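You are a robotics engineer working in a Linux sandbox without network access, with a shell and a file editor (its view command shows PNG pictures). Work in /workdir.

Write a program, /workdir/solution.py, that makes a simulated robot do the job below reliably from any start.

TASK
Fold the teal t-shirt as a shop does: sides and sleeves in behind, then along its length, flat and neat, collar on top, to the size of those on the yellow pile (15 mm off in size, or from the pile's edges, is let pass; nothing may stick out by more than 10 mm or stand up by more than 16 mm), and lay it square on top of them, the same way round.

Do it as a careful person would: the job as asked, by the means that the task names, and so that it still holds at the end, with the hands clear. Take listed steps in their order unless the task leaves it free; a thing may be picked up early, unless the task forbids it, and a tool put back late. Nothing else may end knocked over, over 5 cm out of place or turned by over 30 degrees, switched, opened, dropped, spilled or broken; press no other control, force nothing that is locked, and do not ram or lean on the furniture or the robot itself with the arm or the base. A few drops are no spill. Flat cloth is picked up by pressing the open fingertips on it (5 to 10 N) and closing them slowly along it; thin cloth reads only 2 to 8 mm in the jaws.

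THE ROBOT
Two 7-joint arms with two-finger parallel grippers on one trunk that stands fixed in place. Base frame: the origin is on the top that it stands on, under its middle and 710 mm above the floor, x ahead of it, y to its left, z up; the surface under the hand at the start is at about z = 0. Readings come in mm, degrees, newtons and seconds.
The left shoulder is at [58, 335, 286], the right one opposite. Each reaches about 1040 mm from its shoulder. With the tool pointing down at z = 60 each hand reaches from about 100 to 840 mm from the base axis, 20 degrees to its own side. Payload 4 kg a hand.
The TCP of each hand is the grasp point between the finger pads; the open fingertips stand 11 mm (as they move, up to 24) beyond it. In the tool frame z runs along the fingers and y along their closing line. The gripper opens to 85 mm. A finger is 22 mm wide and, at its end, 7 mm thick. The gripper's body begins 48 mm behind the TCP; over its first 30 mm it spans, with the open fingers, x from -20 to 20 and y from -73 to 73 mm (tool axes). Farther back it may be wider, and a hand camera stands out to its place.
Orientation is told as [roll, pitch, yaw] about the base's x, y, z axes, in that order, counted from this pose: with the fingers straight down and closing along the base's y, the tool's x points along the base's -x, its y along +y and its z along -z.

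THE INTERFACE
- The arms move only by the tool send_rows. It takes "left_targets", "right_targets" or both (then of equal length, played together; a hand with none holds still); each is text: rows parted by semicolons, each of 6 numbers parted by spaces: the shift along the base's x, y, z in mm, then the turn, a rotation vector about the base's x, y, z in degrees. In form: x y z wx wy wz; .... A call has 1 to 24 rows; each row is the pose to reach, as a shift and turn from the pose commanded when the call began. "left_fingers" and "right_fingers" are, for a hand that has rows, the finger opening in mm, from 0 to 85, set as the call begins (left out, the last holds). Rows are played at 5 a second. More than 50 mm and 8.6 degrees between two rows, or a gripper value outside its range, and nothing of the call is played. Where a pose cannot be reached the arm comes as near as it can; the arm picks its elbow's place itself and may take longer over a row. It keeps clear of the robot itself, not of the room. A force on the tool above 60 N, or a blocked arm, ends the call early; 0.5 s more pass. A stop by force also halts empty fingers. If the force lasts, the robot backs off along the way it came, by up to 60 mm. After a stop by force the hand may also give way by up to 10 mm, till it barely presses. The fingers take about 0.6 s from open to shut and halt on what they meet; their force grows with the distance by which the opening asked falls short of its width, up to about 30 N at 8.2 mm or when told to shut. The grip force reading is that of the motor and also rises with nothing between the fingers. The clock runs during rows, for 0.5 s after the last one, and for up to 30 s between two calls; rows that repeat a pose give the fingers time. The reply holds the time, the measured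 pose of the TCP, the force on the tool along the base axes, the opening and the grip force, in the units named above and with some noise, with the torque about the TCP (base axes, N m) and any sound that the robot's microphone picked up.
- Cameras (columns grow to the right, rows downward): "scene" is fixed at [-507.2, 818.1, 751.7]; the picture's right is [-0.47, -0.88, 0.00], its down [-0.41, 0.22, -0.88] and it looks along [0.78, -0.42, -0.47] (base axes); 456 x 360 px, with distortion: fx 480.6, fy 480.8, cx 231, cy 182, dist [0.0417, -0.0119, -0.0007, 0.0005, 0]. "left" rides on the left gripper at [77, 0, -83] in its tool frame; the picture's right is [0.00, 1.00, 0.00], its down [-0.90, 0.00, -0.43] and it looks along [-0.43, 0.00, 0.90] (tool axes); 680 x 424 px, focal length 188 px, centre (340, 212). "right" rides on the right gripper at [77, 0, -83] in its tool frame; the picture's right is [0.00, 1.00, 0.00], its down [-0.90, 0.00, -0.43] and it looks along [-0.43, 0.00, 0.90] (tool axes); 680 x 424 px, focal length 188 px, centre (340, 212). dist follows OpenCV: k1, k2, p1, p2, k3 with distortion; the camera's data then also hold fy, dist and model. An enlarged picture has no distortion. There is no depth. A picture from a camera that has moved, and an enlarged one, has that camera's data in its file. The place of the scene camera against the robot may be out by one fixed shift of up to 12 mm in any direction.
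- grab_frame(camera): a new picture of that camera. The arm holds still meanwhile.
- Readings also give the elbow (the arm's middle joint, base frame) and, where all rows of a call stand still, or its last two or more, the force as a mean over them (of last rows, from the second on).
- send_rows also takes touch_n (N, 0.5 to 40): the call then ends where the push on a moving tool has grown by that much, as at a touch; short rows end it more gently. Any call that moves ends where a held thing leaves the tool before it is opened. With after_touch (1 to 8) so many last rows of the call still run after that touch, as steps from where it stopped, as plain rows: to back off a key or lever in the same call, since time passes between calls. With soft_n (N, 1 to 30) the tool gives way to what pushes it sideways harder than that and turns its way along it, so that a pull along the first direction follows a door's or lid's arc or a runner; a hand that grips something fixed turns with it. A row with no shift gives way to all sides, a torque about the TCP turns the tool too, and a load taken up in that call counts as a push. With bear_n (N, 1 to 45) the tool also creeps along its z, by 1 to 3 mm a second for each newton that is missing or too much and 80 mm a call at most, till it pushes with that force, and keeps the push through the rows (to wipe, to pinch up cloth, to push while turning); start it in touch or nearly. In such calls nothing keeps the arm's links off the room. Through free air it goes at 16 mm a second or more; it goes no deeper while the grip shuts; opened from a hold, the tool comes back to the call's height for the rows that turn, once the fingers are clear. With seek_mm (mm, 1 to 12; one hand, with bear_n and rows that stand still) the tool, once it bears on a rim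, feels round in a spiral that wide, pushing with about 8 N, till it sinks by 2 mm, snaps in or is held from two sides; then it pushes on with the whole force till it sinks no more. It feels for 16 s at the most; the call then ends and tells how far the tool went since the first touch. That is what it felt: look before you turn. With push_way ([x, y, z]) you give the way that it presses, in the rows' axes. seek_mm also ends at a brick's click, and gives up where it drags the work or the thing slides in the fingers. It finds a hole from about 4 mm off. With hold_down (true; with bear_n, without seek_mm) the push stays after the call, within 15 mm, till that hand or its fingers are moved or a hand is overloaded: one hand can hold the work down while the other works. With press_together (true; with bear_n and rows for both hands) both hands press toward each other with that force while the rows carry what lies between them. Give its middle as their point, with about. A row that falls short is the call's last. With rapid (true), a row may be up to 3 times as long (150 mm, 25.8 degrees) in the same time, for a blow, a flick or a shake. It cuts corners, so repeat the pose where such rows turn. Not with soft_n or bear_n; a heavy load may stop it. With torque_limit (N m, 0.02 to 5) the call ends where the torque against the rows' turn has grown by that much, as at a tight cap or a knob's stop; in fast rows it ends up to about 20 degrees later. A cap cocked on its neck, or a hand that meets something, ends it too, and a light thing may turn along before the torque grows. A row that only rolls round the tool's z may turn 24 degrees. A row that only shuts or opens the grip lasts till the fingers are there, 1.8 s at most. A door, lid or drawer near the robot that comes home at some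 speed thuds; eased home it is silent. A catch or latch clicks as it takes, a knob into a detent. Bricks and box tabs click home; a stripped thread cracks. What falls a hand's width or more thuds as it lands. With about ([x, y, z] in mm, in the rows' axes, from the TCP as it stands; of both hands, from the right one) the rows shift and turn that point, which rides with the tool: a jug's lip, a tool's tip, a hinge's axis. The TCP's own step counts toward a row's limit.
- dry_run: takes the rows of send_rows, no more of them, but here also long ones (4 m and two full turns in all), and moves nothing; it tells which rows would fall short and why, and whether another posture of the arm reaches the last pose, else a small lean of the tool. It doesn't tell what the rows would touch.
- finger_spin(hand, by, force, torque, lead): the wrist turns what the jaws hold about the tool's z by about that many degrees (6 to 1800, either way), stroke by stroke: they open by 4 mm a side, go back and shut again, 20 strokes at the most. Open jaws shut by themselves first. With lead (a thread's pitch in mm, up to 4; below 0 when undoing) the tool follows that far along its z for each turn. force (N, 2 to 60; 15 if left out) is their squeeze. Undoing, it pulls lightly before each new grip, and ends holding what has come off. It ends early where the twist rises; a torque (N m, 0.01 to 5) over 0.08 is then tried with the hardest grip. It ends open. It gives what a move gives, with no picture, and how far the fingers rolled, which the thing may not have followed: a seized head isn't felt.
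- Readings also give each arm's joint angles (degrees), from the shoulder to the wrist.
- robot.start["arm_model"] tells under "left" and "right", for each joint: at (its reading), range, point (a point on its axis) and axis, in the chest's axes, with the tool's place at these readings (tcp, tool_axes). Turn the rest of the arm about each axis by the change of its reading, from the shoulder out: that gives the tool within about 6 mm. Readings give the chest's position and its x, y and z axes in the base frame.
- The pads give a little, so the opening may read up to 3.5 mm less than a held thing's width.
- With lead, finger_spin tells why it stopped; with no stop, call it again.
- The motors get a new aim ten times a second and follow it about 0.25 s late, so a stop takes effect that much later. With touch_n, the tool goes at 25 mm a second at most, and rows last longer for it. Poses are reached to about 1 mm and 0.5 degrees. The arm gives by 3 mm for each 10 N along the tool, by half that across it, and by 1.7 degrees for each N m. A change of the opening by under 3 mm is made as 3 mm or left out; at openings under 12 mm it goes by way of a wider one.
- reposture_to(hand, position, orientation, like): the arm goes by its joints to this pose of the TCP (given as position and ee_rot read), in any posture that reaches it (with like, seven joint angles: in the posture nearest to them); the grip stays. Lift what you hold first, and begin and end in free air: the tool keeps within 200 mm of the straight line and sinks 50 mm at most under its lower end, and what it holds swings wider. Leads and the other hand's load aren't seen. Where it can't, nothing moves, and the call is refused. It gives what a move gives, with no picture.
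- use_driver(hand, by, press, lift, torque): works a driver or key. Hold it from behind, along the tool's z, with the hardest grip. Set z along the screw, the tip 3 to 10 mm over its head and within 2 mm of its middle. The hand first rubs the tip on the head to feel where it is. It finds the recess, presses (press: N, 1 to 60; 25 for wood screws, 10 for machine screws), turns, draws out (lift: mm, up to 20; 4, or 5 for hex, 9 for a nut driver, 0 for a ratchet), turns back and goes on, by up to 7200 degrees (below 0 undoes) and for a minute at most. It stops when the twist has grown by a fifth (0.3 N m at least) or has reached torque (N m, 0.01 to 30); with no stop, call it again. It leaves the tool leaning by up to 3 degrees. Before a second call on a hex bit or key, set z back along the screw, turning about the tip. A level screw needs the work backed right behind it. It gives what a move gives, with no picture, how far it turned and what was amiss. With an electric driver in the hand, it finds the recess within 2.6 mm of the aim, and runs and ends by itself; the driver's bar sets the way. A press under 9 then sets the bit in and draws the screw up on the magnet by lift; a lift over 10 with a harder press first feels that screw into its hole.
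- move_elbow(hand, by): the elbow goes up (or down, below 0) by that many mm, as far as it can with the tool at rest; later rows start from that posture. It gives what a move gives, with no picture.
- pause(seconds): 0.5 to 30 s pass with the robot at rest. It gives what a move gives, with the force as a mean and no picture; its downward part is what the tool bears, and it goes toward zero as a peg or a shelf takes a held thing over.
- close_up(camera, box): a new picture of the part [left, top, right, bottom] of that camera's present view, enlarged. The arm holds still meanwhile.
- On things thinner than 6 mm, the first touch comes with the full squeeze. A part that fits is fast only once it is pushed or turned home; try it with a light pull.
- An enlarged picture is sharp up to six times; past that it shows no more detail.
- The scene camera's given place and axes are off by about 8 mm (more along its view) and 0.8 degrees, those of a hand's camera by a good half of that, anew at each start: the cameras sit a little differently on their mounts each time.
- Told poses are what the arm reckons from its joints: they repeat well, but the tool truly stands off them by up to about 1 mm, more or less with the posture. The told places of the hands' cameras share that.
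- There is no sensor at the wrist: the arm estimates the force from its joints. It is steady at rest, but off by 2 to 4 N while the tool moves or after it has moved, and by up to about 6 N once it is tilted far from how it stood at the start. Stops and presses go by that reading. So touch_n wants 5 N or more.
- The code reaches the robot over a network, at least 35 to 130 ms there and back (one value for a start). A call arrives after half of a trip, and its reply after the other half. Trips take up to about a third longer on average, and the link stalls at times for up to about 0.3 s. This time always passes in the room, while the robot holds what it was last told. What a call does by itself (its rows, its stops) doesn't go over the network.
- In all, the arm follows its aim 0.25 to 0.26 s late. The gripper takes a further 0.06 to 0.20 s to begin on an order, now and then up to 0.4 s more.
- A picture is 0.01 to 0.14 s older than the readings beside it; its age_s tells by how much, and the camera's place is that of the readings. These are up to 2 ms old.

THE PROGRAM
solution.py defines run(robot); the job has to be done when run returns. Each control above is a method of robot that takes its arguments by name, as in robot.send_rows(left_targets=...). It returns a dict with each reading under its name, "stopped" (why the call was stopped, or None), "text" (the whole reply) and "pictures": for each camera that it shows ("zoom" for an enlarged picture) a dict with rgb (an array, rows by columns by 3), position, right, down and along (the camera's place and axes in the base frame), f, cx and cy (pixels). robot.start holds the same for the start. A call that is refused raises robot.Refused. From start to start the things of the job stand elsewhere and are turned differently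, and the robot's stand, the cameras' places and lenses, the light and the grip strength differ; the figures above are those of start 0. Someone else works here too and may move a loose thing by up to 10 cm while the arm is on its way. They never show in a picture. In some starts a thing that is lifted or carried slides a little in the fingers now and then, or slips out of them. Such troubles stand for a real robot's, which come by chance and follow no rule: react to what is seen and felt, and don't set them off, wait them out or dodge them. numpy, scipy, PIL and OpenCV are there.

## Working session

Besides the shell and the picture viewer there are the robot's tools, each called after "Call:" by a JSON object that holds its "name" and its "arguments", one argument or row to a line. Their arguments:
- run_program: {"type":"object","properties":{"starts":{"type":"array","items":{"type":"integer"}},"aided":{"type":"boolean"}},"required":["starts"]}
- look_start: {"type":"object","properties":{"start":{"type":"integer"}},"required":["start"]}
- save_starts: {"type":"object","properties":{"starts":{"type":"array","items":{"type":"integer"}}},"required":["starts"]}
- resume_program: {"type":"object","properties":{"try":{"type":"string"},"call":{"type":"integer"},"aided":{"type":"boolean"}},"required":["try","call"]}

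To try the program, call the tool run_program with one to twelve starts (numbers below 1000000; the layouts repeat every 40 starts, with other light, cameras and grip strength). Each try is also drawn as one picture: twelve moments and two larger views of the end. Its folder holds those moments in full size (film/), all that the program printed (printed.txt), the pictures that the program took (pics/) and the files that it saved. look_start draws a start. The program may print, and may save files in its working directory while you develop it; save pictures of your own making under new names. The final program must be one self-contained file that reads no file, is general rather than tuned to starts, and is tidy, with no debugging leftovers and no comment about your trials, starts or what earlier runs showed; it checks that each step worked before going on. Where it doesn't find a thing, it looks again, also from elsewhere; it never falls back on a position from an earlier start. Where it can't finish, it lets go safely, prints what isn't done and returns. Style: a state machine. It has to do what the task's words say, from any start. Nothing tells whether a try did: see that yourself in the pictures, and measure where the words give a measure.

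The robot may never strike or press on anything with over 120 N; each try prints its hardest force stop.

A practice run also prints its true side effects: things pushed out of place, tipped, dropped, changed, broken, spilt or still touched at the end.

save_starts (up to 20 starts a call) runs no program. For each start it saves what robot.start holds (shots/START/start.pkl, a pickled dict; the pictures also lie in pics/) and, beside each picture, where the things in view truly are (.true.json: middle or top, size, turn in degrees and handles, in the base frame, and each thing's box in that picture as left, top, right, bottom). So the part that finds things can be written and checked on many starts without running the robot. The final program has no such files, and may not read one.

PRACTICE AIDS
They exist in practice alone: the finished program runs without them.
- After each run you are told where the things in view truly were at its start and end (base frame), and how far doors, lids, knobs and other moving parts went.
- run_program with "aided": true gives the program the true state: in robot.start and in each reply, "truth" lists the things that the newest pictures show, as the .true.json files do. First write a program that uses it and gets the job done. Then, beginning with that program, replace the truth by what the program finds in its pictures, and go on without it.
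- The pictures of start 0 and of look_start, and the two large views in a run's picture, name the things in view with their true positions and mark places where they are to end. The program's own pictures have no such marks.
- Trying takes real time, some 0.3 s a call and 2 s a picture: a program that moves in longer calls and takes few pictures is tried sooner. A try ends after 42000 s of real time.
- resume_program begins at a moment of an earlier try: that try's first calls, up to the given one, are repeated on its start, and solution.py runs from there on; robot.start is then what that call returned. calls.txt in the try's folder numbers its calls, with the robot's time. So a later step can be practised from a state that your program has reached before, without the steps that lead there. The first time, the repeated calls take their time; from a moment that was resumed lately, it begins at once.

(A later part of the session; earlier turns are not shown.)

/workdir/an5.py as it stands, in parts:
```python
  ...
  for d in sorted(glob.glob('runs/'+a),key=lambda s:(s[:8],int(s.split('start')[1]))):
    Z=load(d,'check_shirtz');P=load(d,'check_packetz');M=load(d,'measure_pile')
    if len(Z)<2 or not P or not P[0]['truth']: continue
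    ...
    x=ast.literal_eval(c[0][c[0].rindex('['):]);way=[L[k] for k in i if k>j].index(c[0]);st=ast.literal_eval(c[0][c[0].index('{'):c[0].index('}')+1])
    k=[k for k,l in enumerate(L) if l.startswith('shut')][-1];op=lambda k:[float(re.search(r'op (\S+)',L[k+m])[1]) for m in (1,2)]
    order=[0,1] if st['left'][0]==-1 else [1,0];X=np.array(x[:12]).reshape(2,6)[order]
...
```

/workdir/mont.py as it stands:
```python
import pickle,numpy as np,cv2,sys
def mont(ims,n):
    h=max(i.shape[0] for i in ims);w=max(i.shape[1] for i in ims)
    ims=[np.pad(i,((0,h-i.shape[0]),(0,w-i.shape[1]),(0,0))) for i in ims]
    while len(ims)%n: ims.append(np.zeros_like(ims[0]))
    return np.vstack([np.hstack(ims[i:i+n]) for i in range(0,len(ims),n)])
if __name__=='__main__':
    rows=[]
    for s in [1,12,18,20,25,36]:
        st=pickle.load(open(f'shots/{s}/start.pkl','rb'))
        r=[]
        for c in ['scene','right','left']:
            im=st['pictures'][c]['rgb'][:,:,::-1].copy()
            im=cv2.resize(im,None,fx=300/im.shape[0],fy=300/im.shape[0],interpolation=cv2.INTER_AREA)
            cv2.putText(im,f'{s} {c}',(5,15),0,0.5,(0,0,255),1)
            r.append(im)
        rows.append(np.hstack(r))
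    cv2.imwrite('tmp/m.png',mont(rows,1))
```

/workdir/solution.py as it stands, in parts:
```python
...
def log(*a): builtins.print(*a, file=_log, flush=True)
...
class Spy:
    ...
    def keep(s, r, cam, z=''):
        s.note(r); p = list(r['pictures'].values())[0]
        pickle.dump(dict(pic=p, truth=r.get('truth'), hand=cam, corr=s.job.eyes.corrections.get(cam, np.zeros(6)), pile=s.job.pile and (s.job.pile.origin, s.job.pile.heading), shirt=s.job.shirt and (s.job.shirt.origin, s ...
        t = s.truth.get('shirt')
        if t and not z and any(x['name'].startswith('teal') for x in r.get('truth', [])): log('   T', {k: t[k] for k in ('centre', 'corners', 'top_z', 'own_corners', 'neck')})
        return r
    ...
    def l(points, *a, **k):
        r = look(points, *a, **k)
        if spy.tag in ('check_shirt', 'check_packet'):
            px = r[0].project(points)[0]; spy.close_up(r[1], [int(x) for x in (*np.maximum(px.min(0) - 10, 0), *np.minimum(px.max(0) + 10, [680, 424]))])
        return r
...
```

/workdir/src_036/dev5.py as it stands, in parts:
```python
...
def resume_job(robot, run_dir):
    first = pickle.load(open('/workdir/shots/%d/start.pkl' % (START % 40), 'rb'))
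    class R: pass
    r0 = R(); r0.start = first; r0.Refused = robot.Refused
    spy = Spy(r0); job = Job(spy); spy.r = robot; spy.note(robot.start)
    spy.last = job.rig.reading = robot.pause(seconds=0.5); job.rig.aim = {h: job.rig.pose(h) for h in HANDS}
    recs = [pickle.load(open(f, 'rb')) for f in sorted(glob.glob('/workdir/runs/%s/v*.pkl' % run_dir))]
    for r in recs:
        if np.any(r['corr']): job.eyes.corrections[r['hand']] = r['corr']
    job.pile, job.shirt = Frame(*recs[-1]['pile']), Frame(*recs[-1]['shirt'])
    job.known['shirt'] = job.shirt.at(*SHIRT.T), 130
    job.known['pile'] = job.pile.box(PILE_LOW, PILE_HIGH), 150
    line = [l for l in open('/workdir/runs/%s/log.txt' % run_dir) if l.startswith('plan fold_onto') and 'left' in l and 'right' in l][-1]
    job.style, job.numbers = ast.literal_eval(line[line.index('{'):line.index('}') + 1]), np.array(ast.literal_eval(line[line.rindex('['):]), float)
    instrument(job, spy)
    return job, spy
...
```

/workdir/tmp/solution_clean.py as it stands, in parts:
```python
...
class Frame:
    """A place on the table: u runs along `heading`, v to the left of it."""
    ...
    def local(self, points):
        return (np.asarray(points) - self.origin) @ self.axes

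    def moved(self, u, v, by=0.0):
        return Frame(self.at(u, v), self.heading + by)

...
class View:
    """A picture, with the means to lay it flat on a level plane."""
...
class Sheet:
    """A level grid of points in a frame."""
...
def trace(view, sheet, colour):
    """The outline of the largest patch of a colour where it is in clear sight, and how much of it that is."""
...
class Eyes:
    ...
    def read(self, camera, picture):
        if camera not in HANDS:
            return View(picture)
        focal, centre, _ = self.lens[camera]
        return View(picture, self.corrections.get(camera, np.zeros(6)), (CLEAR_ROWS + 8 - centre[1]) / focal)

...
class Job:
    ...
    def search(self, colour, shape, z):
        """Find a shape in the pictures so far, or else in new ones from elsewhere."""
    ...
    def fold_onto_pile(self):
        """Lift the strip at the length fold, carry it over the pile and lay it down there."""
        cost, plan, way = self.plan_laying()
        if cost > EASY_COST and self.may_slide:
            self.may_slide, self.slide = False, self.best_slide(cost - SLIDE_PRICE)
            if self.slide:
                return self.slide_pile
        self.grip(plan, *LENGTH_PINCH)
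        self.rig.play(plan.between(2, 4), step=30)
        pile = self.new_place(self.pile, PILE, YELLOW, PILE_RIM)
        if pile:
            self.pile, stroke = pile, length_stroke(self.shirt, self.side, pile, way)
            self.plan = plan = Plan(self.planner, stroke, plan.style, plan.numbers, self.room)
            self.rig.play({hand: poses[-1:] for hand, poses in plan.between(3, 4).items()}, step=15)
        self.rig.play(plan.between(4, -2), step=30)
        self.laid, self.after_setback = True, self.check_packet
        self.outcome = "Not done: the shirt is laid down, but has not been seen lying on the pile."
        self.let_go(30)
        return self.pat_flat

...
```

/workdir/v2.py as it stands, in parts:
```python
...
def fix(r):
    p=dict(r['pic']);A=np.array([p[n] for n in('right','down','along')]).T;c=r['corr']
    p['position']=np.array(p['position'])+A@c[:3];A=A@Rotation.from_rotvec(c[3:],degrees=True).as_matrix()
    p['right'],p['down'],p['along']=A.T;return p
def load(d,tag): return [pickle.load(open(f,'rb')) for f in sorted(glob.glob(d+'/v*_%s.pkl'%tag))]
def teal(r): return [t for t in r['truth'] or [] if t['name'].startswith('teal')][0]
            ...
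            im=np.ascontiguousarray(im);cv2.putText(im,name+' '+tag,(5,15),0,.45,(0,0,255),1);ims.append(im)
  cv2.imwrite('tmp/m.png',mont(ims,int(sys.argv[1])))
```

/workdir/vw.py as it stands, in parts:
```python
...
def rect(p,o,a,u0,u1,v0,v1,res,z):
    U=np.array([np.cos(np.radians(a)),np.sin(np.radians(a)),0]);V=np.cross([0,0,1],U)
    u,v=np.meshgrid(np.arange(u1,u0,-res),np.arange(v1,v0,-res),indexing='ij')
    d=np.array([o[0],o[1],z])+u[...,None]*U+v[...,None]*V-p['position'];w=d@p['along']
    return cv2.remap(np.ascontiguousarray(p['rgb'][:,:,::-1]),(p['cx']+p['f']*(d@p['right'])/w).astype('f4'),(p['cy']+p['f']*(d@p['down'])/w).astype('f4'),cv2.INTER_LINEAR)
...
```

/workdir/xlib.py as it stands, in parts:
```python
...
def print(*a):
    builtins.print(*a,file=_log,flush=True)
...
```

Call:
{"name": "run_program", "arguments": {
  "starts": [2081,2085,2089,2092,2098,2107,2121,2125,2129,2132,2138,2147],
  "aided": true
}}

```text
start 2081: the program ran to its end; ended at 249 s after 94 calls; force stops 0; side effects: none; picture: runs/038_start2081/film.png
truly, at the start (base frame, mm): teal t-shirt middle [319.0, -3.0, 2.0], its own corners (two of the hem, then the upper outer ends) [[118.0, 153.0, 2.0], [109.0, -148.0, 3.0], [413.0, -236.0, 3.0], [426.0, 224.0, 3.0]], the middle of its top edge [499.0, -8.0, 2.0], 100% lying open; folded yellow t-shirt middle [266.0, 372.0, 30.0], turned -114.0 degrees; yellow shampoo bar box middle [330.0, -343.0, 15.0], turned -93.0 degrees; folded yellow t-shirt middle [258.0, 378.0, 10.0], turned -116.0 degrees; purple scalp oil box middle [410.0, -410.0, 17.0], turned -88.0 degrees; green curl butter jar middle [240.0, -350.0, 21.0], turned -97.0 degrees; silver edge balm tin middle [310.0, -435.0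, 14.0], turned -81.0 degrees
truly, at the end (base frame, mm): teal t-shirt middle [254.0, 369.0, 56.0], its own corners (two of the hem, then the upper outer ends) [[326.0, 343.0, 42.0], [322.0, 284.0, 44.0], [321.0, 400.0, 48.0], [246.0, 339.0, 61.0]], the middle of its top edge [341.0, 333.0, 45.0], 24% lying open; folded yellow t-shirt middle [266.0, 372.0, 30.0], turned -114.0 degrees; folded yellow t-shirt middle [258.0, 378.0, 10.0], turned -116.0 degrees
truly, parts that move: window handle turns from 0 (shut) to 90 (open) degrees: 0 at the start, 0 to 0 on the way, 0 at the end
Not done: the folded shirt is 19 mm off the pile's outline.

start 2085: the program ran to its end; ended at 247 s after 95 calls; force stops 0; side effects: none; picture: runs/038_start2085/film.png
truly, at the start (base frame, mm): teal t-shirt middle [391.0, 97.0, 2.0], its own corners (two of the hem, then the upper outer ends) [[164.0, 212.0, 2.0], [213.0, -85.0, 3.0], [528.0, -114.0, 3.0], [453.0, 340.0, 3.0]], the middle of its top edge [569.0, 126.0, 2.0], 100% lying open; yellow shampoo bar box middle [330.0, -243.0, 15.0], turned -93.0 degrees; green curl butter jar middle [240.0, -250.0, 21.0], turned -97.0 degrees; purple scalp oil box middle [410.0, -310.0, 17.0], turned -88.0 degrees; folded yellow t-shirt middle [237.0, 488.0, 30.0], turned -103.0 degrees; silver edge balm tin middle [310.0, -335.0, 14.0], turned -81.0 degrees; folded yellow t-shirt middle [230.0, 493.0, 10.0], turned -105.0 degrees; pink hair mask jar middle [220.0, -335.0, 21.0], turned -86.0 degrees
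truly, at the end (base frame, mm): teal t-shirt middle [232.0, 492.0, 52.0], its own corners (two of the hem, then the upper outer ends) [[332.0, 496.0, 48.0], [320.0, 442.0, 51.0], [280.0, 522.0, 50.0], [249.0, 436.0, 54.0]], the middle of its top edge [326.0, 476.0, 55.0], 27% lying open; folded yellow t-shirt middle [237.0, 488.0, 30.0], turned -103.0 degrees; folded yellow t-shirt middle [230.0, 493.0, 10.0], turned -105.0 degrees
The teal shirt lies folded on the yellow pile, within 8 mm of its outline.

start 2089: the program ran to its end; ended at 235 s after 96 calls; force stops 0; side effects: none; picture: runs/038_start2089/film.png
truly, at the start (base frame, mm): teal t-shirt middle [326.0, 94.0, 2.0], its own corners (two of the hem, then the upper outer ends) [[98.0, 208.0, 2.0], [149.0, -89.0, 2.0], [464.0, -116.0, 3.0], [387.0, 338.0, 3.0]], the middle of its top edge [503.0, 124.0, 2.0], 100% lying open; folded yellow t-shirt middle [261.0, 485.0, 30.0], turned -100.0 degrees; folded yellow t-shirt middle [254.0, 491.0, 10.0], turned -103.0 degrees; yellow shampoo bar box middle [280.0, -243.0, 15.0], turned -93.0 degrees; green curl butter jar middle [190.0, -250.0, 21.0], turned -97.0 degrees; purple scalp oil box middle [360.0, -310.0, 17.0], turned -88.0 degrees; window handle middle [749.0, 206.0, 367.0], turned to 0.0 degrees (shut 0.0, open 90.0); silver edge balm tin middle [260.0, -335.0, 14.0], turned -81.0 degrees
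truly, at the end (base frame, mm): teal t-shirt middle [257.0, 489.0, 53.0], its own corners (two of the hem, then the upper outer ends) [[359.0, 506.0, 53.0], [345.0, 460.0, 48.0], [312.0, 522.0, 54.0], [261.0, 443.0, 54.0]], the middle of its top edge [352.0, 478.0, 49.0], 26% lying open; folded yellow t-shirt middle [261.0, 485.0, 30.0], turned -100.0 degrees; folded yellow t-shirt middle [254.0, 491.0, 10.0], turned -103.0 degrees
truly, parts that move: window handle turns from 0 (shut) to 90 (open) degrees: 0 at the start, 0 to 0 on the way, 0 at the end
The teal shirt lies folded on the yellow pile, within 8 mm of its outline.

start 2092: the program ran to its end; ended at 218 s after 94 calls; force stops 0; side effects: none; picture: runs/038_start2092/film.png
truly, at the start (base frame, mm): teal t-shirt middle [240.0, -80.0, 2.0], its own corners (two of the hem, then the upper outer ends) [[376.0, 135.0, 2.0], [76.0, 114.0, 3.0], [18.0, -197.0, 3.0], [477.0, -165.0, 3.0]], the middle of its top edge [253.0, -260.0, 2.0], 100% lying open; window handle middle [306.0, -499.0, 367.0], turned to 0.0 degrees (shut 0.0, open 90.0); folded yellow t-shirt middle [515.0, 85.0, 30.0], turned -165.0 degrees; folded yellow t-shirt middle [522.0, 93.0, 10.0], turned -167.0 degrees
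truly, at the end (base frame, mm): teal t-shirt middle [517.0, 98.0, 53.0], its own corners (two of the hem, then the upper outer ends) [[554.0, 13.0, 54.0], [534.0, 11.0, 52.0], [575.0, 76.0, 54.0], [480.0, 66.0, 54.0]], the middle of its top edge [543.0, 7.0, 58.0], 26% lying open; folded yellow t-shirt middle [515.0, 85.0, 30.0], turned -165.0 degrees; folded yellow t-shirt middle [522.0, 93.0, 10.0], turned -167.0 degrees
truly, parts that move: window handle turns from 0 (shut) to 90 (open) degrees: 0 at the start, 0 to 0 on the way, 0 at the end
The teal shirt lies folded on the yellow pile, within 15 mm of its outline.

start 2098: the program ran to its end; ended at 201 s after 93 calls; force stops 0; side effects: none; picture: runs/038_start2098/film.png
truly, at the start (base frame, mm): teal t-shirt middle [513.0, 66.0, 2.0], its own corners (two of the hem, then the upper outer ends) [[346.0, -126.0, 2.0], [646.0, -151.0, 3.0], [751.0, 147.0, 3.0], [293.0, 186.0, 3.0]], the middle of its top edge [529.0, 245.0, 2.0], 100% lying open; folded yellow t-shirt middle [187.0, -63.0, 30.0], turned 20.0 degrees; folded yellow t-shirt middle [181.0, -71.0, 10.0], turned 17.0 degrees
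truly, at the end (base frame, mm): teal t-shirt middle [185.0, -74.0, 53.0], its own corners (two of the hem, then the upper outer ends) [[128.0, 7.0, 53.0], [167.0, 23.0, 50.0], [123.0, -56.0, 50.0], [226.0, -38.0, 59.0]], the middle of its top edge [150.0, 16.0, 53.0], 26% lying open; folded yellow t-shirt middle [187.0, -63.0, 30.0], turned 20.0 degrees; folded yellow t-shirt middle [181.0, -71.0, 10.0], turned 17.0 degrees
The teal shirt lies folded on the yellow pile, within 15 mm of its outline.

start 2107: the program ran to its end; ended at 267 s after 96 calls; force stops 0; side effects: none; picture: runs/038_start2107/film.png
truly, at the start (base frame, mm): teal t-shirt middle [395.0, 132.0, 2.0], its own corners (two of the hem, then the upper outer ends) [[195.0, 289.0, 2.0], [185.0, -12.0, 2.0], [488.0, -102.0, 3.0], [503.0, 359.0, 3.0]], the middle of its top edge [575.0, 126.0, 2.0], 100% lying open; folded yellow t-shirt middle [291.0, 528.0, 30.0], turned -97.0 degrees; yellow shampoo bar box middle [330.0, -193.0, 15.0], turned -93.0 degrees; folded yellow t-shirt middle [285.0, 533.0, 10.0], turned -99.0 degrees; green curl butter jar middle [240.0, -200.0, 21.0], turned -97.0 degrees; purple scalp oil box middle [410.0, -260.0, 17.0], turned -88.0 degrees; silver edge balm tin middle [310.0, -285.0, 14.0], turned -81.0 degrees; pink hair mask jar middle [220.0, -285.0, 21.0], turned -86.0 degrees
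truly, at the end (base frame, mm): teal t-shirt middle [284.0, 529.0, 53.0], its own corners (two of the hem, then the upper outer ends) [[389.0, 546.0, 47.0], [379.0, 491.0, 51.0], [322.0, 583.0, 51.0], [294.0, 476.0, 54.0]], the middle of its top edge [378.0, 520.0, 55.0], 26% lying open; folded yellow t-shirt middle [291.0, 528.0, 30.0], turned -97.0 degrees; folded yellow t-shirt middle [285.0, 533.0, 10.0], turned -99.0 degrees
truly, parts that move: window handle turns from 0 (shut) to 90 (open) degrees: 0 at the start, 0 to 0 on the way, 0 at the end
The teal shirt lies folded on the yellow pile, within 15 mm of its outline.

start 2121: the program ran to its end; ended at 258 s after 97 calls; force stops 0; side effects: none; picture: runs/038_start2121/film.png
truly, at the start (base frame, mm): teal t-shirt middle [319.0, -3.0, 2.0], its own corners (two of the hem, then the upper outer ends) [[118.0, 153.0, 2.0], [109.0, -148.0, 3.0], [413.0, -236.0, 3.0], [427.0, 224.0, 3.0]], the middle of its top edge [499.0, -9.0, 2.0], 100% lying open; yellow shampoo bar box middle [330.0, -343.0, 15.0], turned -93.0 degrees; purple scalp oil box middle [410.0, -410.0, 17.0], turned -88.0 degrees; green curl butter jar middle [240.0, -350.0, 21.0], turned -97.0 degrees; folded yellow t-shirt middle [266.0, 372.0, 30.0], turned -114.0 degrees; silver edge balm tin middle [310.0, -435.0, 14.0], turned -81.0 degrees; folded yellow t-shirt middle [258.0, 378.0, 10.0], turned -116.0 degrees; pink hair mask jar middle [220.0, -435.0, 21.0], turned -86.0 degrees
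truly, at the end (base frame, mm): teal t-shirt middle [260.0, 375.0, 52.0], its own corners (two of the hem, then the upper outer ends) [[369.0, 376.0, 54.0], [336.0, 323.0, 50.0], [329.0, 385.0, 51.0], [264.0, 317.0, 54.0]], the middle of its top edge [346.0, 338.0, 51.0], 27% lying open; folded yellow t-shirt middle [266.0, 372.0, 30.0], turned -114.0 degrees; folded yellow t-shirt middle [258.0, 378.0, 10.0], turned -116.0 degrees
The teal shirt lies folded on the yellow pile, within 4 mm of its outline.

start 2125: the program ran to its end; ended at 224 s after 96 calls; force stops 0; side effects: none; picture: runs/038_start2125/film.png
truly, at the start (base frame, mm): teal t-shirt middle [391.0, 97.0, 2.0], its own corners (two of the hem, then the upper outer ends) [[164.0, 212.0, 2.0], [213.0, -85.0, 3.0], [528.0, -114.0, 3.0], [453.0, 340.0, 3.0]], the middle of its top edge [569.0, 126.0, 2.0], 100% lying open; folded yellow t-shirt middle [237.0, 488.0, 30.0], turned -103.0 degrees; folded yellow t-shirt middle [230.0, 493.0, 10.0], turned -105.0 degrees; yellow shampoo bar box middle [330.0, -243.0, 15.0], turned -93.0 degrees; green curl butter jar middle [240.0, -250.0, 21.0], turned -97.0 degrees; purple scalp oil box middle [410.0, -310.0, 17.0], turned -88.0 degrees; silver edge balm tin middle [310.0, -335.0, 14.0], turned -81.0 degrees
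truly, at the end (base frame, mm): teal t-shirt middle [229.0, 489.0, 52.0], its own corners (two of the hem, then the upper outer ends) [[329.0, 488.0, 55.0], [316.0, 453.0, 52.0], [278.0, 534.0, 50.0], [242.0, 426.0, 54.0]], the middle of its top edge [322.0, 471.0, 54.0], 26% lying open; folded yellow t-shirt middle [237.0, 488.0, 30.0], turned -103.0 degrees; folded yellow t-shirt middle [230.0, 493.0, 10.0], turned -105.0 degrees
truly, parts that move: window handle turns from 0 (shut) to 90 (open) degrees: 0 at the start, 0 to 0 on the way, 0 at the end
The teal shirt lies folded on the yellow pile, within 13 mm of its outline.

start 2129: the program ran to its end; ended at 237 s after 95 calls; force stops 0; side effects: none; picture: runs/038_start2129/film.png
truly, at the start (base frame, mm): teal t-shirt middle [326.0, 94.0, 2.0], its own corners (two of the hem, then the upper outer ends) [[98.0, 208.0, 2.0], [149.0, -89.0, 2.0], [464.0, -116.0, 3.0], [387.0, 338.0, 3.0]], the middle of its top edge [503.0, 124.0, 2.0], 100% lying open; folded yellow t-shirt middle [261.0, 485.0, 30.0], turned -100.0 degrees; window handle middle [749.0, 206.0, 367.0], turned to 0.0 degrees (shut 0.0, open 90.0); folded yellow t-shirt middle [254.0, 491.0, 10.0], turned -103.0 degrees; yellow shampoo bar box middle [280.0, -243.0, 15.0], turned -93.0 degrees; green curl butter jar middle [190.0, -250.0, 21.0], turned -97.0 degrees; purple scalp oil box middle [360.0, -310.0, 17.0], turned -88.0 degrees
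truly, at the end (base frame, mm): teal t-shirt middle [257.0, 484.0, 52.0], its own corners (two of the hem, then the upper outer ends) [[365.0, 503.0, 51.0], [346.0, 452.0, 52.0], [311.0, 516.0, 53.0], [288.0, 428.0, 55.0]], the middle of its top edge [346.0, 467.0, 55.0], 26% lying open; folded yellow t-shirt middle [261.0, 485.0, 30.0], turned -100.0 degrees; folded yellow t-shirt middle [254.0, 491.0, 10.0], turned -103.0 degrees
truly, parts that move: window handle turns from 0 (shut) to 90 (open) degrees: 0 at the start, 0 to 0 on the way, 0 at the end
The teal shirt lies folded on the yellow pile, within 5 mm of its outline.

start 2132: the program ran to its end; ended at 221 s after 94 calls; force stops 0; side effects: none; picture: runs/038_start2132/film.png
truly, at the start (base frame, mm): teal t-shirt middle [240.0, -80.0, 2.0], its own corners (two of the hem, then the upper outer ends) [[376.0, 135.0, 2.0], [76.0, 114.0, 3.0], [18.0, -197.0, 3.0], [477.0, -164.0, 3.0]], the middle of its top edge [253.0, -259.0, 2.0], 100% lying open; window handle middle [307.0, -498.0, 367.0], turned to 0.0 degrees (shut 0.0, open 90.0); folded yellow t-shirt middle [515.0, 86.0, 30.0], turned -165.0 degrees; folded yellow t-shirt middle [522.0, 93.0, 10.0], turned -167.0 degrees
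truly, at the end (base frame, mm): teal t-shirt middle [515.0, 94.0, 52.0], its own corners (two of the hem, then the upper outer ends) [[587.0, 13.0, 53.0], [531.0, 1.0, 50.0], [546.0, 41.0, 50.0], [468.0, 53.0, 53.0]], the middle of its top edge [540.0, 4.0, 52.0], 28% lying open; folded yellow t-shirt middle [515.0, 86.0, 30.0], turned -165.0 degrees; folded yellow t-shirt middle [522.0, 93.0, 10.0], turned -167.0 degrees
truly, parts that move: window handle turns from 0 (shut) to 90 (open) degrees: 0 at the start, 0 to 0 on the way, 0 at the end
The teal shirt lies folded on the yellow pile, within 14 mm of its outline.

start 2138: the program ran to its end; ended at 198 s after 93 calls; force stops 0; side effects: none; picture: runs/038_start2138/film.png
truly, at the start (base frame, mm): teal t-shirt middle [513.0, 66.0, 2.0], its own corners (two of the hem, then the upper outer ends) [[346.0, -126.0, 2.0], [646.0, -151.0, 3.0], [751.0, 147.0, 3.0], [293.0, 186.0, 3.0]], the middle of its top edge [529.0, 245.0, 2.0], 100% lying open; window handle middle [394.0, 499.0, 367.0], turned to 0.0 degrees (shut 0.0, open 90.0); folded yellow t-shirt middle [187.0, -63.0, 30.0], turned 20.0 degrees; folded yellow t-shirt middle [181.0, -71.0, 10.0], turned 17.0 degrees
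truly, at the end (base frame, mm): teal t-shirt middle [186.0, -70.0, 53.0], its own corners (two of the hem, then the upper outer ends) [[115.0, 10.0, 48.0], [176.0, 24.0, 48.0], [133.0, -24.0, 51.0], [229.0, -32.0, 59.0]], the middle of its top edge [147.0, 17.0, 51.0], 27% lying open; folded yellow t-shirt middle [187.0, -63.0, 30.0], turned 20.0 degrees; folded yellow t-shirt middle [181.0, -71.0, 10.0], turned 17.0 degrees; window handle middle [394.0, 499.0, 367.0], turned to 0.0 degrees (shut 0.0, open 90.0)
truly, parts that move: window handle turns from 0 (shut) to 90 (open) degrees: 0 at the start, 0 to 0 on the way, 0 at the end
The teal shirt lies folded on the yellow pile, within 6 mm of its outline.

start 2147: the program ran to its end; ended at 257 s after 96 calls; force stops 0; side effects: none; picture: runs/038_start2147/film.png
truly, at the start (base frame, mm): teal t-shirt middle [395.0, 132.0, 2.0], its own corners (two of the hem, then the upper outer ends) [[195.0, 289.0, 2.0], [185.0, -12.0, 2.0], [488.0, -102.0, 3.0], [503.0, 358.0, 3.0]], the middle of its top edge [575.0, 126.0, 2.0], 100% lying open; folded yellow t-shirt middle [291.0, 528.0, 30.0], turned -97.0 degrees; folded yellow t-shirt middle [285.0, 533.0, 10.0], turned -99.0 degrees; yellow shampoo bar box middle [330.0, -193.0, 15.0], turned -93.0 degrees; green curl butter jar middle [240.0, -200.0, 21.0], turned -97.0 degrees; purple scalp oil box middle [410.0, -260.0, 17.0], turned -88.0 degrees
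truly, at the end (base frame, mm): teal t-shirt middle [284.0, 530.0, 53.0], its own corners (two of the hem, then the upper outer ends) [[388.0, 555.0, 52.0], [375.0, 525.0, 56.0], [330.0, 560.0, 50.0], [299.0, 469.0, 53.0]], the middle of its top edge [376.0, 520.0, 62.0], 26% lying open; folded yellow t-shirt middle [291.0, 528.0, 30.0], turned -97.0 degrees; folded yellow t-shirt middle [285.0, 533.0, 10.0], turned -99.0 degrees
truly, parts that move: window handle turns from 0 (shut) to 90 (open) degrees: 0 at the start, 0 to 0 on the way, 0 at the end
The teal shirt lies folded on the yellow pile, within 3 mm of its outline.
```

```bash
cd /workdir; cp tmp/solution_clean.py solution.py; cat > fin2.py <<'EOF'
# dev runs: measure from the stored check_packet picture with the program's own calibration and the TRUE pile frame
import sys,glob,re,cv2,numpy as np,solution as S
from v2 import *
ims=[];G={}
for a in sys.argv[1:]:
  for d in sorted(glob.glob('runs/'+a)):
    L=open(d+'/log.txt').read().split('\n');var=[l[8:] for l in L if l.startswith('VARIANT')];var=var[0] if var else ''
    R=load(d,'check_packet');Z=load(d,'check_packetz')
    if not R: print(d,'no packet');continue
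    r=R[0];pf=S.Frame(*r['pile']).moved(96,0)
    v=S.View(r['pic'],r['corr'],(230-212)/188);out,seen=S.trace(v,S.Sheet(pf,(-250,-250),(250,250),54,1),S.TEAL);P=pf.local(out)[:,:2]
    lo=np.array([-99.5,-90])-P.min(0);hi=P.max(0)-[99.5,90];w=[np.ptp(P[np.abs(P[:,0]-u)<4,1]) for u in (-70,-30,10,50)]
    t=teal(r) if r['truth'] else None;C=pf.local(np.array([*t['own_corners'],t['neck']]))[:,1] if t else np.zeros(5)
    jaws=['/'.join(re.search(r'op (\S+)',L[i+k])[1] for k in (1,2)) for i,l in enumerate(L) if l.startswith('shut')]
    G.setdefault(var,[]).append((d[-4:],[lo[0],hi[0],lo[1],hi[1],lo[1]+hi[1],w[0],w[2],180+lo[1]+hi[1]-w[0],*C,t['top_z'] if t else 0],jaws[-1]))
    im=rect(fix(Z[0]),pf.origin,pf.heading,-125,125,-120,120,.95,54);cv2.rectangle(im,(int(30/.95),int(25.5/.95)),(int(210/.95),int(224.5/.95)),(0,0,255),1)
    cv2.putText(im,d[-4:]+' '+var,(5,15),0,.45,(0,0,255),1);ims.append((var,im))
print('     crease collar right left dwid | w0 wmid flare | hemL hemR slvR slvL neck | top')
for k,rows in sorted(G.items()):
    print(k)
    for n,x,j in rows: print(n,' '.join('%5.0f'%y for y in x),j)
    X=np.array([x for _,x,_ in rows]);print('mean',' '.join('%5.1f'%y for y in X.mean(0)));print('sd  ',' '.join('%5.1f'%y for y in X.std(0)))
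cv2.imwrite('tmp/m.png',mont([im for _,im in sorted(ims,key=lambda x:x[0])],6))
EOF
python fin2.py '034*' '035*' | grep -v "^1"; python fin2.py '038*'
```

```text
     crease collar right left dwid | w0 wmid flare | hemL hemR slvR slvL neck | top

mean  -0.4   1.8   2.5  -3.0  -0.5 154.1 170.0  25.4  37.6 -22.5  30.9 -53.3   0.4  69.0
sd     1.9   3.6   3.9   5.9   6.3   3.6   4.9   6.9  10.0  14.5  13.3   8.8   6.7   2.8
     crease collar right left dwid | w0 wmid flare | hemL hemR slvR slvL neck | top
56.0
2081    -3     1    -2   -17   -19   144   152    17     0   -55    50   -37    -3    82 7.1/8.4
2085    -2     5    -8     1    -7   157   168    16    28   -27    42   -49     7    68 7.2/7.2
2089    -2     8    -8     5    -3   157   167    20    38    -9    46   -41    10    70 8.1/8.1
2092     4    -0   -14    -1   -15   155   162    10    20    -0    56   -39     8    69 8.4/6.8
2098     0     6   -15     2   -13   143   157    24    33    -9    58   -45     9    72 7.3/8.9
2107     0     2   -13    -2   -15   153   162    12    31   -25    59   -50     3    70 6.7/8.5
mean  -0.5   3.5 -10.0  -2.0 -12.0 151.5 161.3  16.5  25.0 -21.0  51.9 -43.4   5.8  71.8
sd     2.7   3.0   4.5   7.1   5.4   5.8   5.5   4.7  12.4  17.9   6.5   5.0   4.2   4.7
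74.0
2121     1     3     2     2     4   154   175    30    48   -14    40   -50     4    71 8.0/8.0
2125    -0     2    -9    -4   -13   152   165    15    22   -15    55   -58     4    70 6.8/7.1
2129    -3     1     3     2     5   154   173    31    39   -15    42   -48     0    68 7.7/7.0
2132     1     4    11     3    14   157   178    37    51    -6    18   -54     3    69 7.5/7.2
2138     2     5    -4     1    -3   154   169    23    43   -19    38   -50    11    69 7.5/8.8
2147    -1     0    -1    -2    -3   151   168    26    41    10    39   -55     5    71 7.6/5.9
mean  -0.5   2.3   0.3   0.3   0.7 153.7 171.3  27.0  40.8  -9.7  38.8 -52.6   4.6  69.7
sd     1.6   1.5   6.2   2.5   8.4   1.9   4.4   6.9   9.5   9.6  10.9   3.4   3.2   1.1
```

View /workdir/tmp/m.png

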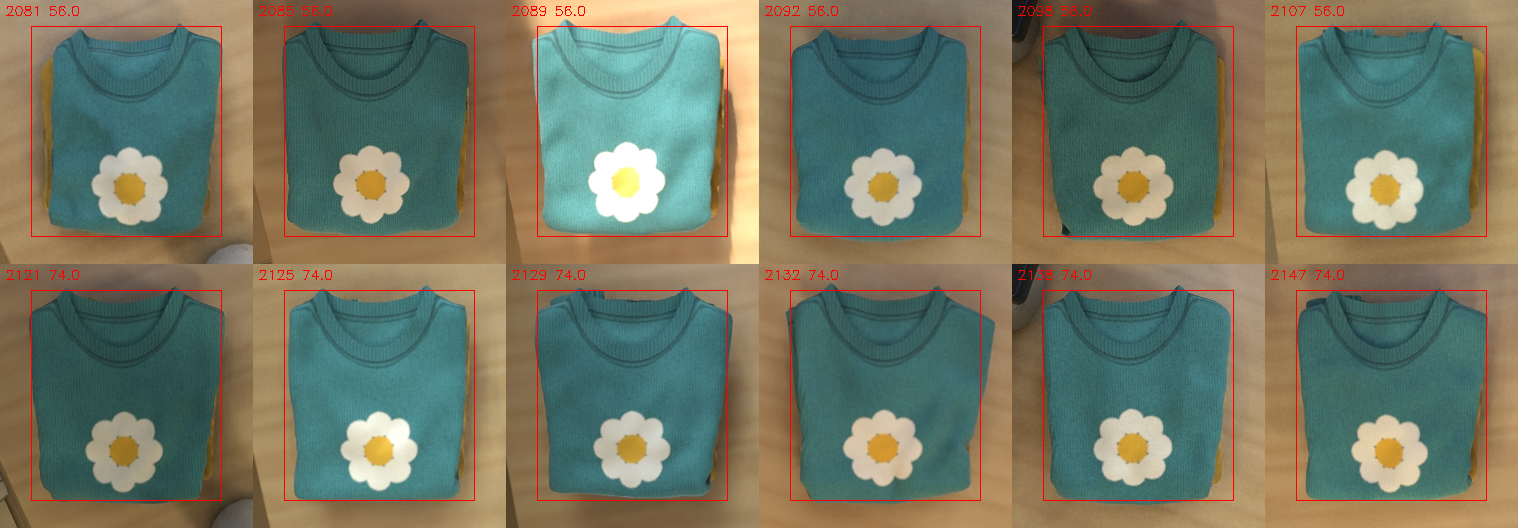

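```bash
cd /workdir; for n in 2081 2085 2098; do echo == $n; grep -n "^plan fold_onto\|edge_line\|^   T \|SETBACK" runs/038_start$n/log.txt | tail -6 | cut -c1-330; done; python - <<'EOF'
from v2 import *
import glob,solution as S
ims=[]
for n in (2081,2085,2098):
    d='runs/038_start%d'%n
    Z=load(d,'check_shirtz');M=load(d,'measure_pile');o,h=M[-1]['shirt']
    ims.append(rect(fix(Z[-1]),o,h,-30,420,-125,125,1.2,9))
    for r in load(d,'fold_onto_pile')[2:4]:
        ims.append(cv2.resize(r['pic']['rgb'][:,:,::-1],None,fx=.75,fy=.75))
        if r['truth']:
            t=[t for t in r['truth'] if t['name'].startswith('teal')]
            if t: print(n,S.Frame(*r['pile']).local(np.array([*t[0]['own_corners'],t[0]['neck']])).round().tolist())
rows=[np.hstack([np.pad(i,((0,380-i.shape[0]),(0,0),(0,0))) for i in ims[k:k+3]]) for k in (0,3,6)]
cv2.imwrite('tmp/m.png',np.vstack(rows[:2]))
EOF
```

```text
== 2081
151:plan fold_onto_pile trouble 0.0 cost 3.2 {'left': (-1, 0), 'right': (1, 1)} [-2, -20, -1, -1, 3, 3, 41, 22, 0, 2, -1, -7, 7, 0]
161:   T {'centre': [325.0, -11.0, 11.0], 'corners': [[489.0, -91.0, 12.0], [510.0, 33.0, 6.0], [122.0, 76.0, 12.0], [122.0, -72.0, 2.0]], 'top_z': 36.0, 'own_corners': [[126.0, 16.0, 5.0], [127.0, -4.0, 2.0], [426.0, 52.0, 1.0], [393.0, -43.0, 5.0]], 'neck': [496.0, -17.0, 2.0]}
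162:   T {'centre': [325.0, -11.0, 11.0], 'corners': [[489.0, -91.0, 12.0], [510.0, 33.0, 6.0], [122.0, 76.0, 12.0], [122.0, -72.0, 2.0]], 'top_z': 36.0, 'own_corners': [[126.0, 16.0, 5.0], [127.0, -4.0, 2.0], [426.0, 52.0, 1.0], [393.0, -43.0, 5.0]], 'neck': [496.0, -17.0, 2.0]}
182:   T {'centre': [403.0, 310.0, 178.0], 'corners': [[361.0, 259.0, 156.0], [441.0, 243.0, 101.0], [439.0, 375.0, 231.0], [327.0, 348.0, 101.0]], 'top_z': 271.0, 'own_corners': [[373.0, 331.0, 82.0], [368.0, 282.0, 61.0], [416.0, 363.0, 127.0], [403.0, 279.0, 179.0]], 'neck': [442.0, 303.0, 93.0]}
183:   T {'centre': [405.0, 309.0, 178.0], 'corners': [[441.0, 242.0, 102.0], [472.0, 350.0, 105.0], [385.0, 379.0, 109.0], [342.0, 287.0, 74.0]], 'top_z': 271.0, 'own_corners': [[379.0, 329.0, 81.0], [371.0, 286.0, 60.0], [420.0, 362.0, 127.0], [404.0, 279.0, 179.0]], 'neck': [449.0, 299.0, 94.0]}
292:   T {'centre': [254.0, 369.0, 56.0], 'corners': [[299.0, 260.0, 57.0], [367.0, 395.0, 51.0], [213.0, 476.0, 48.0], [158.0, 344.0, 56.0]], 'top_z': 82.0, 'own_corners': [[326.0, 343.0, 42.0], [322.0, 284.0, 44.0], [321.0, 400.0, 48.0], [246.0, 339.0, 61.0]], 'neck': [341.0, 333.0, 45.0]}
== 2085
154:plan fold_onto_pile trouble 0.0 cost 2.9 {'left': (-1, 0), 'right': (1, 1)} [-2, -16, -1, -6, 0, -1, -6, 26, 2, -3, 1, -14, 9, -1]
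164:   T {'centre': [393.0, 92.0, 7.0], 'corners': [[207.0, -15.0, 12.0], [574.0, 44.0, 10.0], [545.0, 201.0, 7.0], [181.0, 130.0, 6.0]], 'top_z': 22.0, 'own_corners': [[188.0, 77.0, 9.0], [200.0, 46.0, 2.0], [484.0, 161.0, 1.0], [495.0, 55.0, 6.0]], 'neck': [565.0, 128.0, 2.0]}
165:   T {'centre': [393.0, 92.0, 7.0], 'corners': [[207.0, -15.0, 12.0], [574.0, 44.0, 10.0], [545.0, 201.0, 7.0], [181.0, 130.0, 6.0]], 'top_z': 22.0, 'own_corners': [[188.0, 77.0, 9.0], [200.0, 46.0, 2.0], [484.0, 161.0, 1.0], [495.0, 55.0, 6.0]], 'neck': [565.0, 128.0, 2.0]}
185:   T {'centre': [386.0, 461.0, 176.0], 'corners': [[420.0, 379.0, 101.0], [449.0, 513.0, 97.0], [347.0, 524.0, 80.0], [315.0, 412.0, 86.0]], 'top_z': 270.0, 'own_corners': [[370.0, 482.0, 70.0], [360.0, 441.0, 73.0], [392.0, 493.0, 132.0], [400.0, 411.0, 160.0]], 'neck': [395.0, 463.0, 89.0]}
186:   T {'centre': [390.0, 462.0, 176.0], 'corners': [[432.0, 386.0, 100.0], [454.0, 515.0, 99.0], [361.0, 527.0, 78.0], [326.0, 418.0, 83.0]], 'top_z': 270.0, 'own_corners': [[375.0, 488.0, 69.0], [376.0, 440.0, 72.0], [396.0, 494.0, 133.0], [402.0, 411.0, 160.0]], 'neck': [402.0, 464.0, 89.0]}
295:   T {'centre': [232.0, 492.0, 52.0], 'corners': [[295.0, 389.0, 53.0], [337.0, 552.0, 57.0], [169.0, 583.0, 50.0], [136.0, 434.0, 46.0]], 'top_z': 68.0, 'own_corners': [[332.0, 496.0, 48.0], [320.0, 442.0, 51.0], [280.0, 522.0, 50.0], [249.0, 436.0, 54.0]], 'neck': [326.0, 476.0, 55.0]}
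== 2098
148:plan fold_onto_pile trouble 0.0 cost 4.3 {'left': (1, 1), 'right': (-1, 0)} [-14, 26, 6, -21, 0, 2, -1, -16, 5, -4, 8, -14, -2, -16]
158:   T {'centre': [518.0, 66.0, 8.0], 'corners': [[610.0, 226.0, 6.0], [456.0, 243.0, 7.0], [432.0, -131.0, 12.0], [574.0, -142.0, 4.0]], 'top_z': 25.0, 'own_corners': [[494.0, -135.0, 2.0], [507.0, -134.0, 2.0], [466.0, 175.0, 1.0], [567.0, 150.0, 4.0]], 'neck': [532.0, 239.0, 2.0]}
159:   T {'centre': [518.0, 66.0, 8.0], 'corners': [[610.0, 226.0, 6.0], [456.0, 243.0, 7.0], [432.0, -131.0, 12.0], [574.0, -142.0, 4.0]], 'top_z': 25.0, 'own_corners': [[494.0, -135.0, 2.0], [507.0, -134.0, 2.0], [466.0, 175.0, 1.0], [567.0, 150.0, 4.0]], 'neck': [532.0, 239.0, 2.0]}
179:   T {'centre': [124.0, 78.0, 178.0], 'corners': [[183.0, 52.0, 78.0], [180.0, 132.0, 93.0], [42.0, 99.0, 100.0], [73.0, 18.0, 87.0]], 'top_z': 271.0, 'own_corners': [[115.0, 44.0, 74.0], [131.0, 72.0, 75.0], [73.0, 63.0, 143.0], [166.0, 95.0, 160.0]], 'neck': [112.0, 101.0, 90.0]}
180:   T {'centre': [125.0, 77.0, 178.0], 'corners': [[184.0, 52.0, 78.0], [181.0, 132.0, 93.0], [43.0, 97.0, 100.0], [71.0, 15.0, 88.0]], 'top_z': 271.0, 'own_corners': [[115.0, 39.0, 75.0], [132.0, 70.0, 75.0], [74.0, 62.0, 143.0], [166.0, 95.0, 161.0]], 'neck': [112.0, 103.0, 90.0]}
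289:   T {'centre': [185.0, -74.0, 53.0], 'corners': [[281.0, -124.0, 43.0], [229.0, 37.0, 50.0], [81.0, -15.0, 63.0], [151.0, -179.0, 50.0]], 'top_z': 72.0, 'own_corners': [[128.0, 7.0, 53.0], [167.0, 23.0, 50.0], [123.0, -56.0, 50.0], [226.0, -38.0, 59.0]], 'neck': [150.0, 16.0, 53.0]}
2081 [[213.0, 9.0, 82.0], [229.0, -38.0, 61.0], [239.0, 56.0, 127.0], [262.0, -26.0, 179.0], [288.0, 12.0, 93.0]]
2081 [[220.0, 10.0, 81.0], [230.0, -33.0, 60.0], [243.0, 57.0, 127.0], [263.0, -25.0, 179.0], [296.0, 12.0, 94.0]]
2085 [[227.0, 23.0, 70.0], [226.0, -19.0, 73.0], [246.0, 39.0, 132.0], [272.0, -39.0, 160.0], [255.0, 10.0, 89.0]]
2085 [[230.0, 30.0, 69.0], [242.0, -16.0, 72.0], [249.0, 41.0, 133.0], [274.0, -39.0, 160.0], [262.0, 13.0, 89.0]]
2098 [[222.0, 33.0, 74.0], [243.0, 8.0, 75.0], [254.0, 66.0, 143.0], [253.0, -32.0, 160.0], [276.0, 17.0, 90.0]]
2098 [[217.0, 34.0, 75.0], [240.0, 8.0, 75.0], [252.0, 65.0, 143.0], [253.0, -32.0, 161.0], [278.0, 16.0, 90.0]]
```

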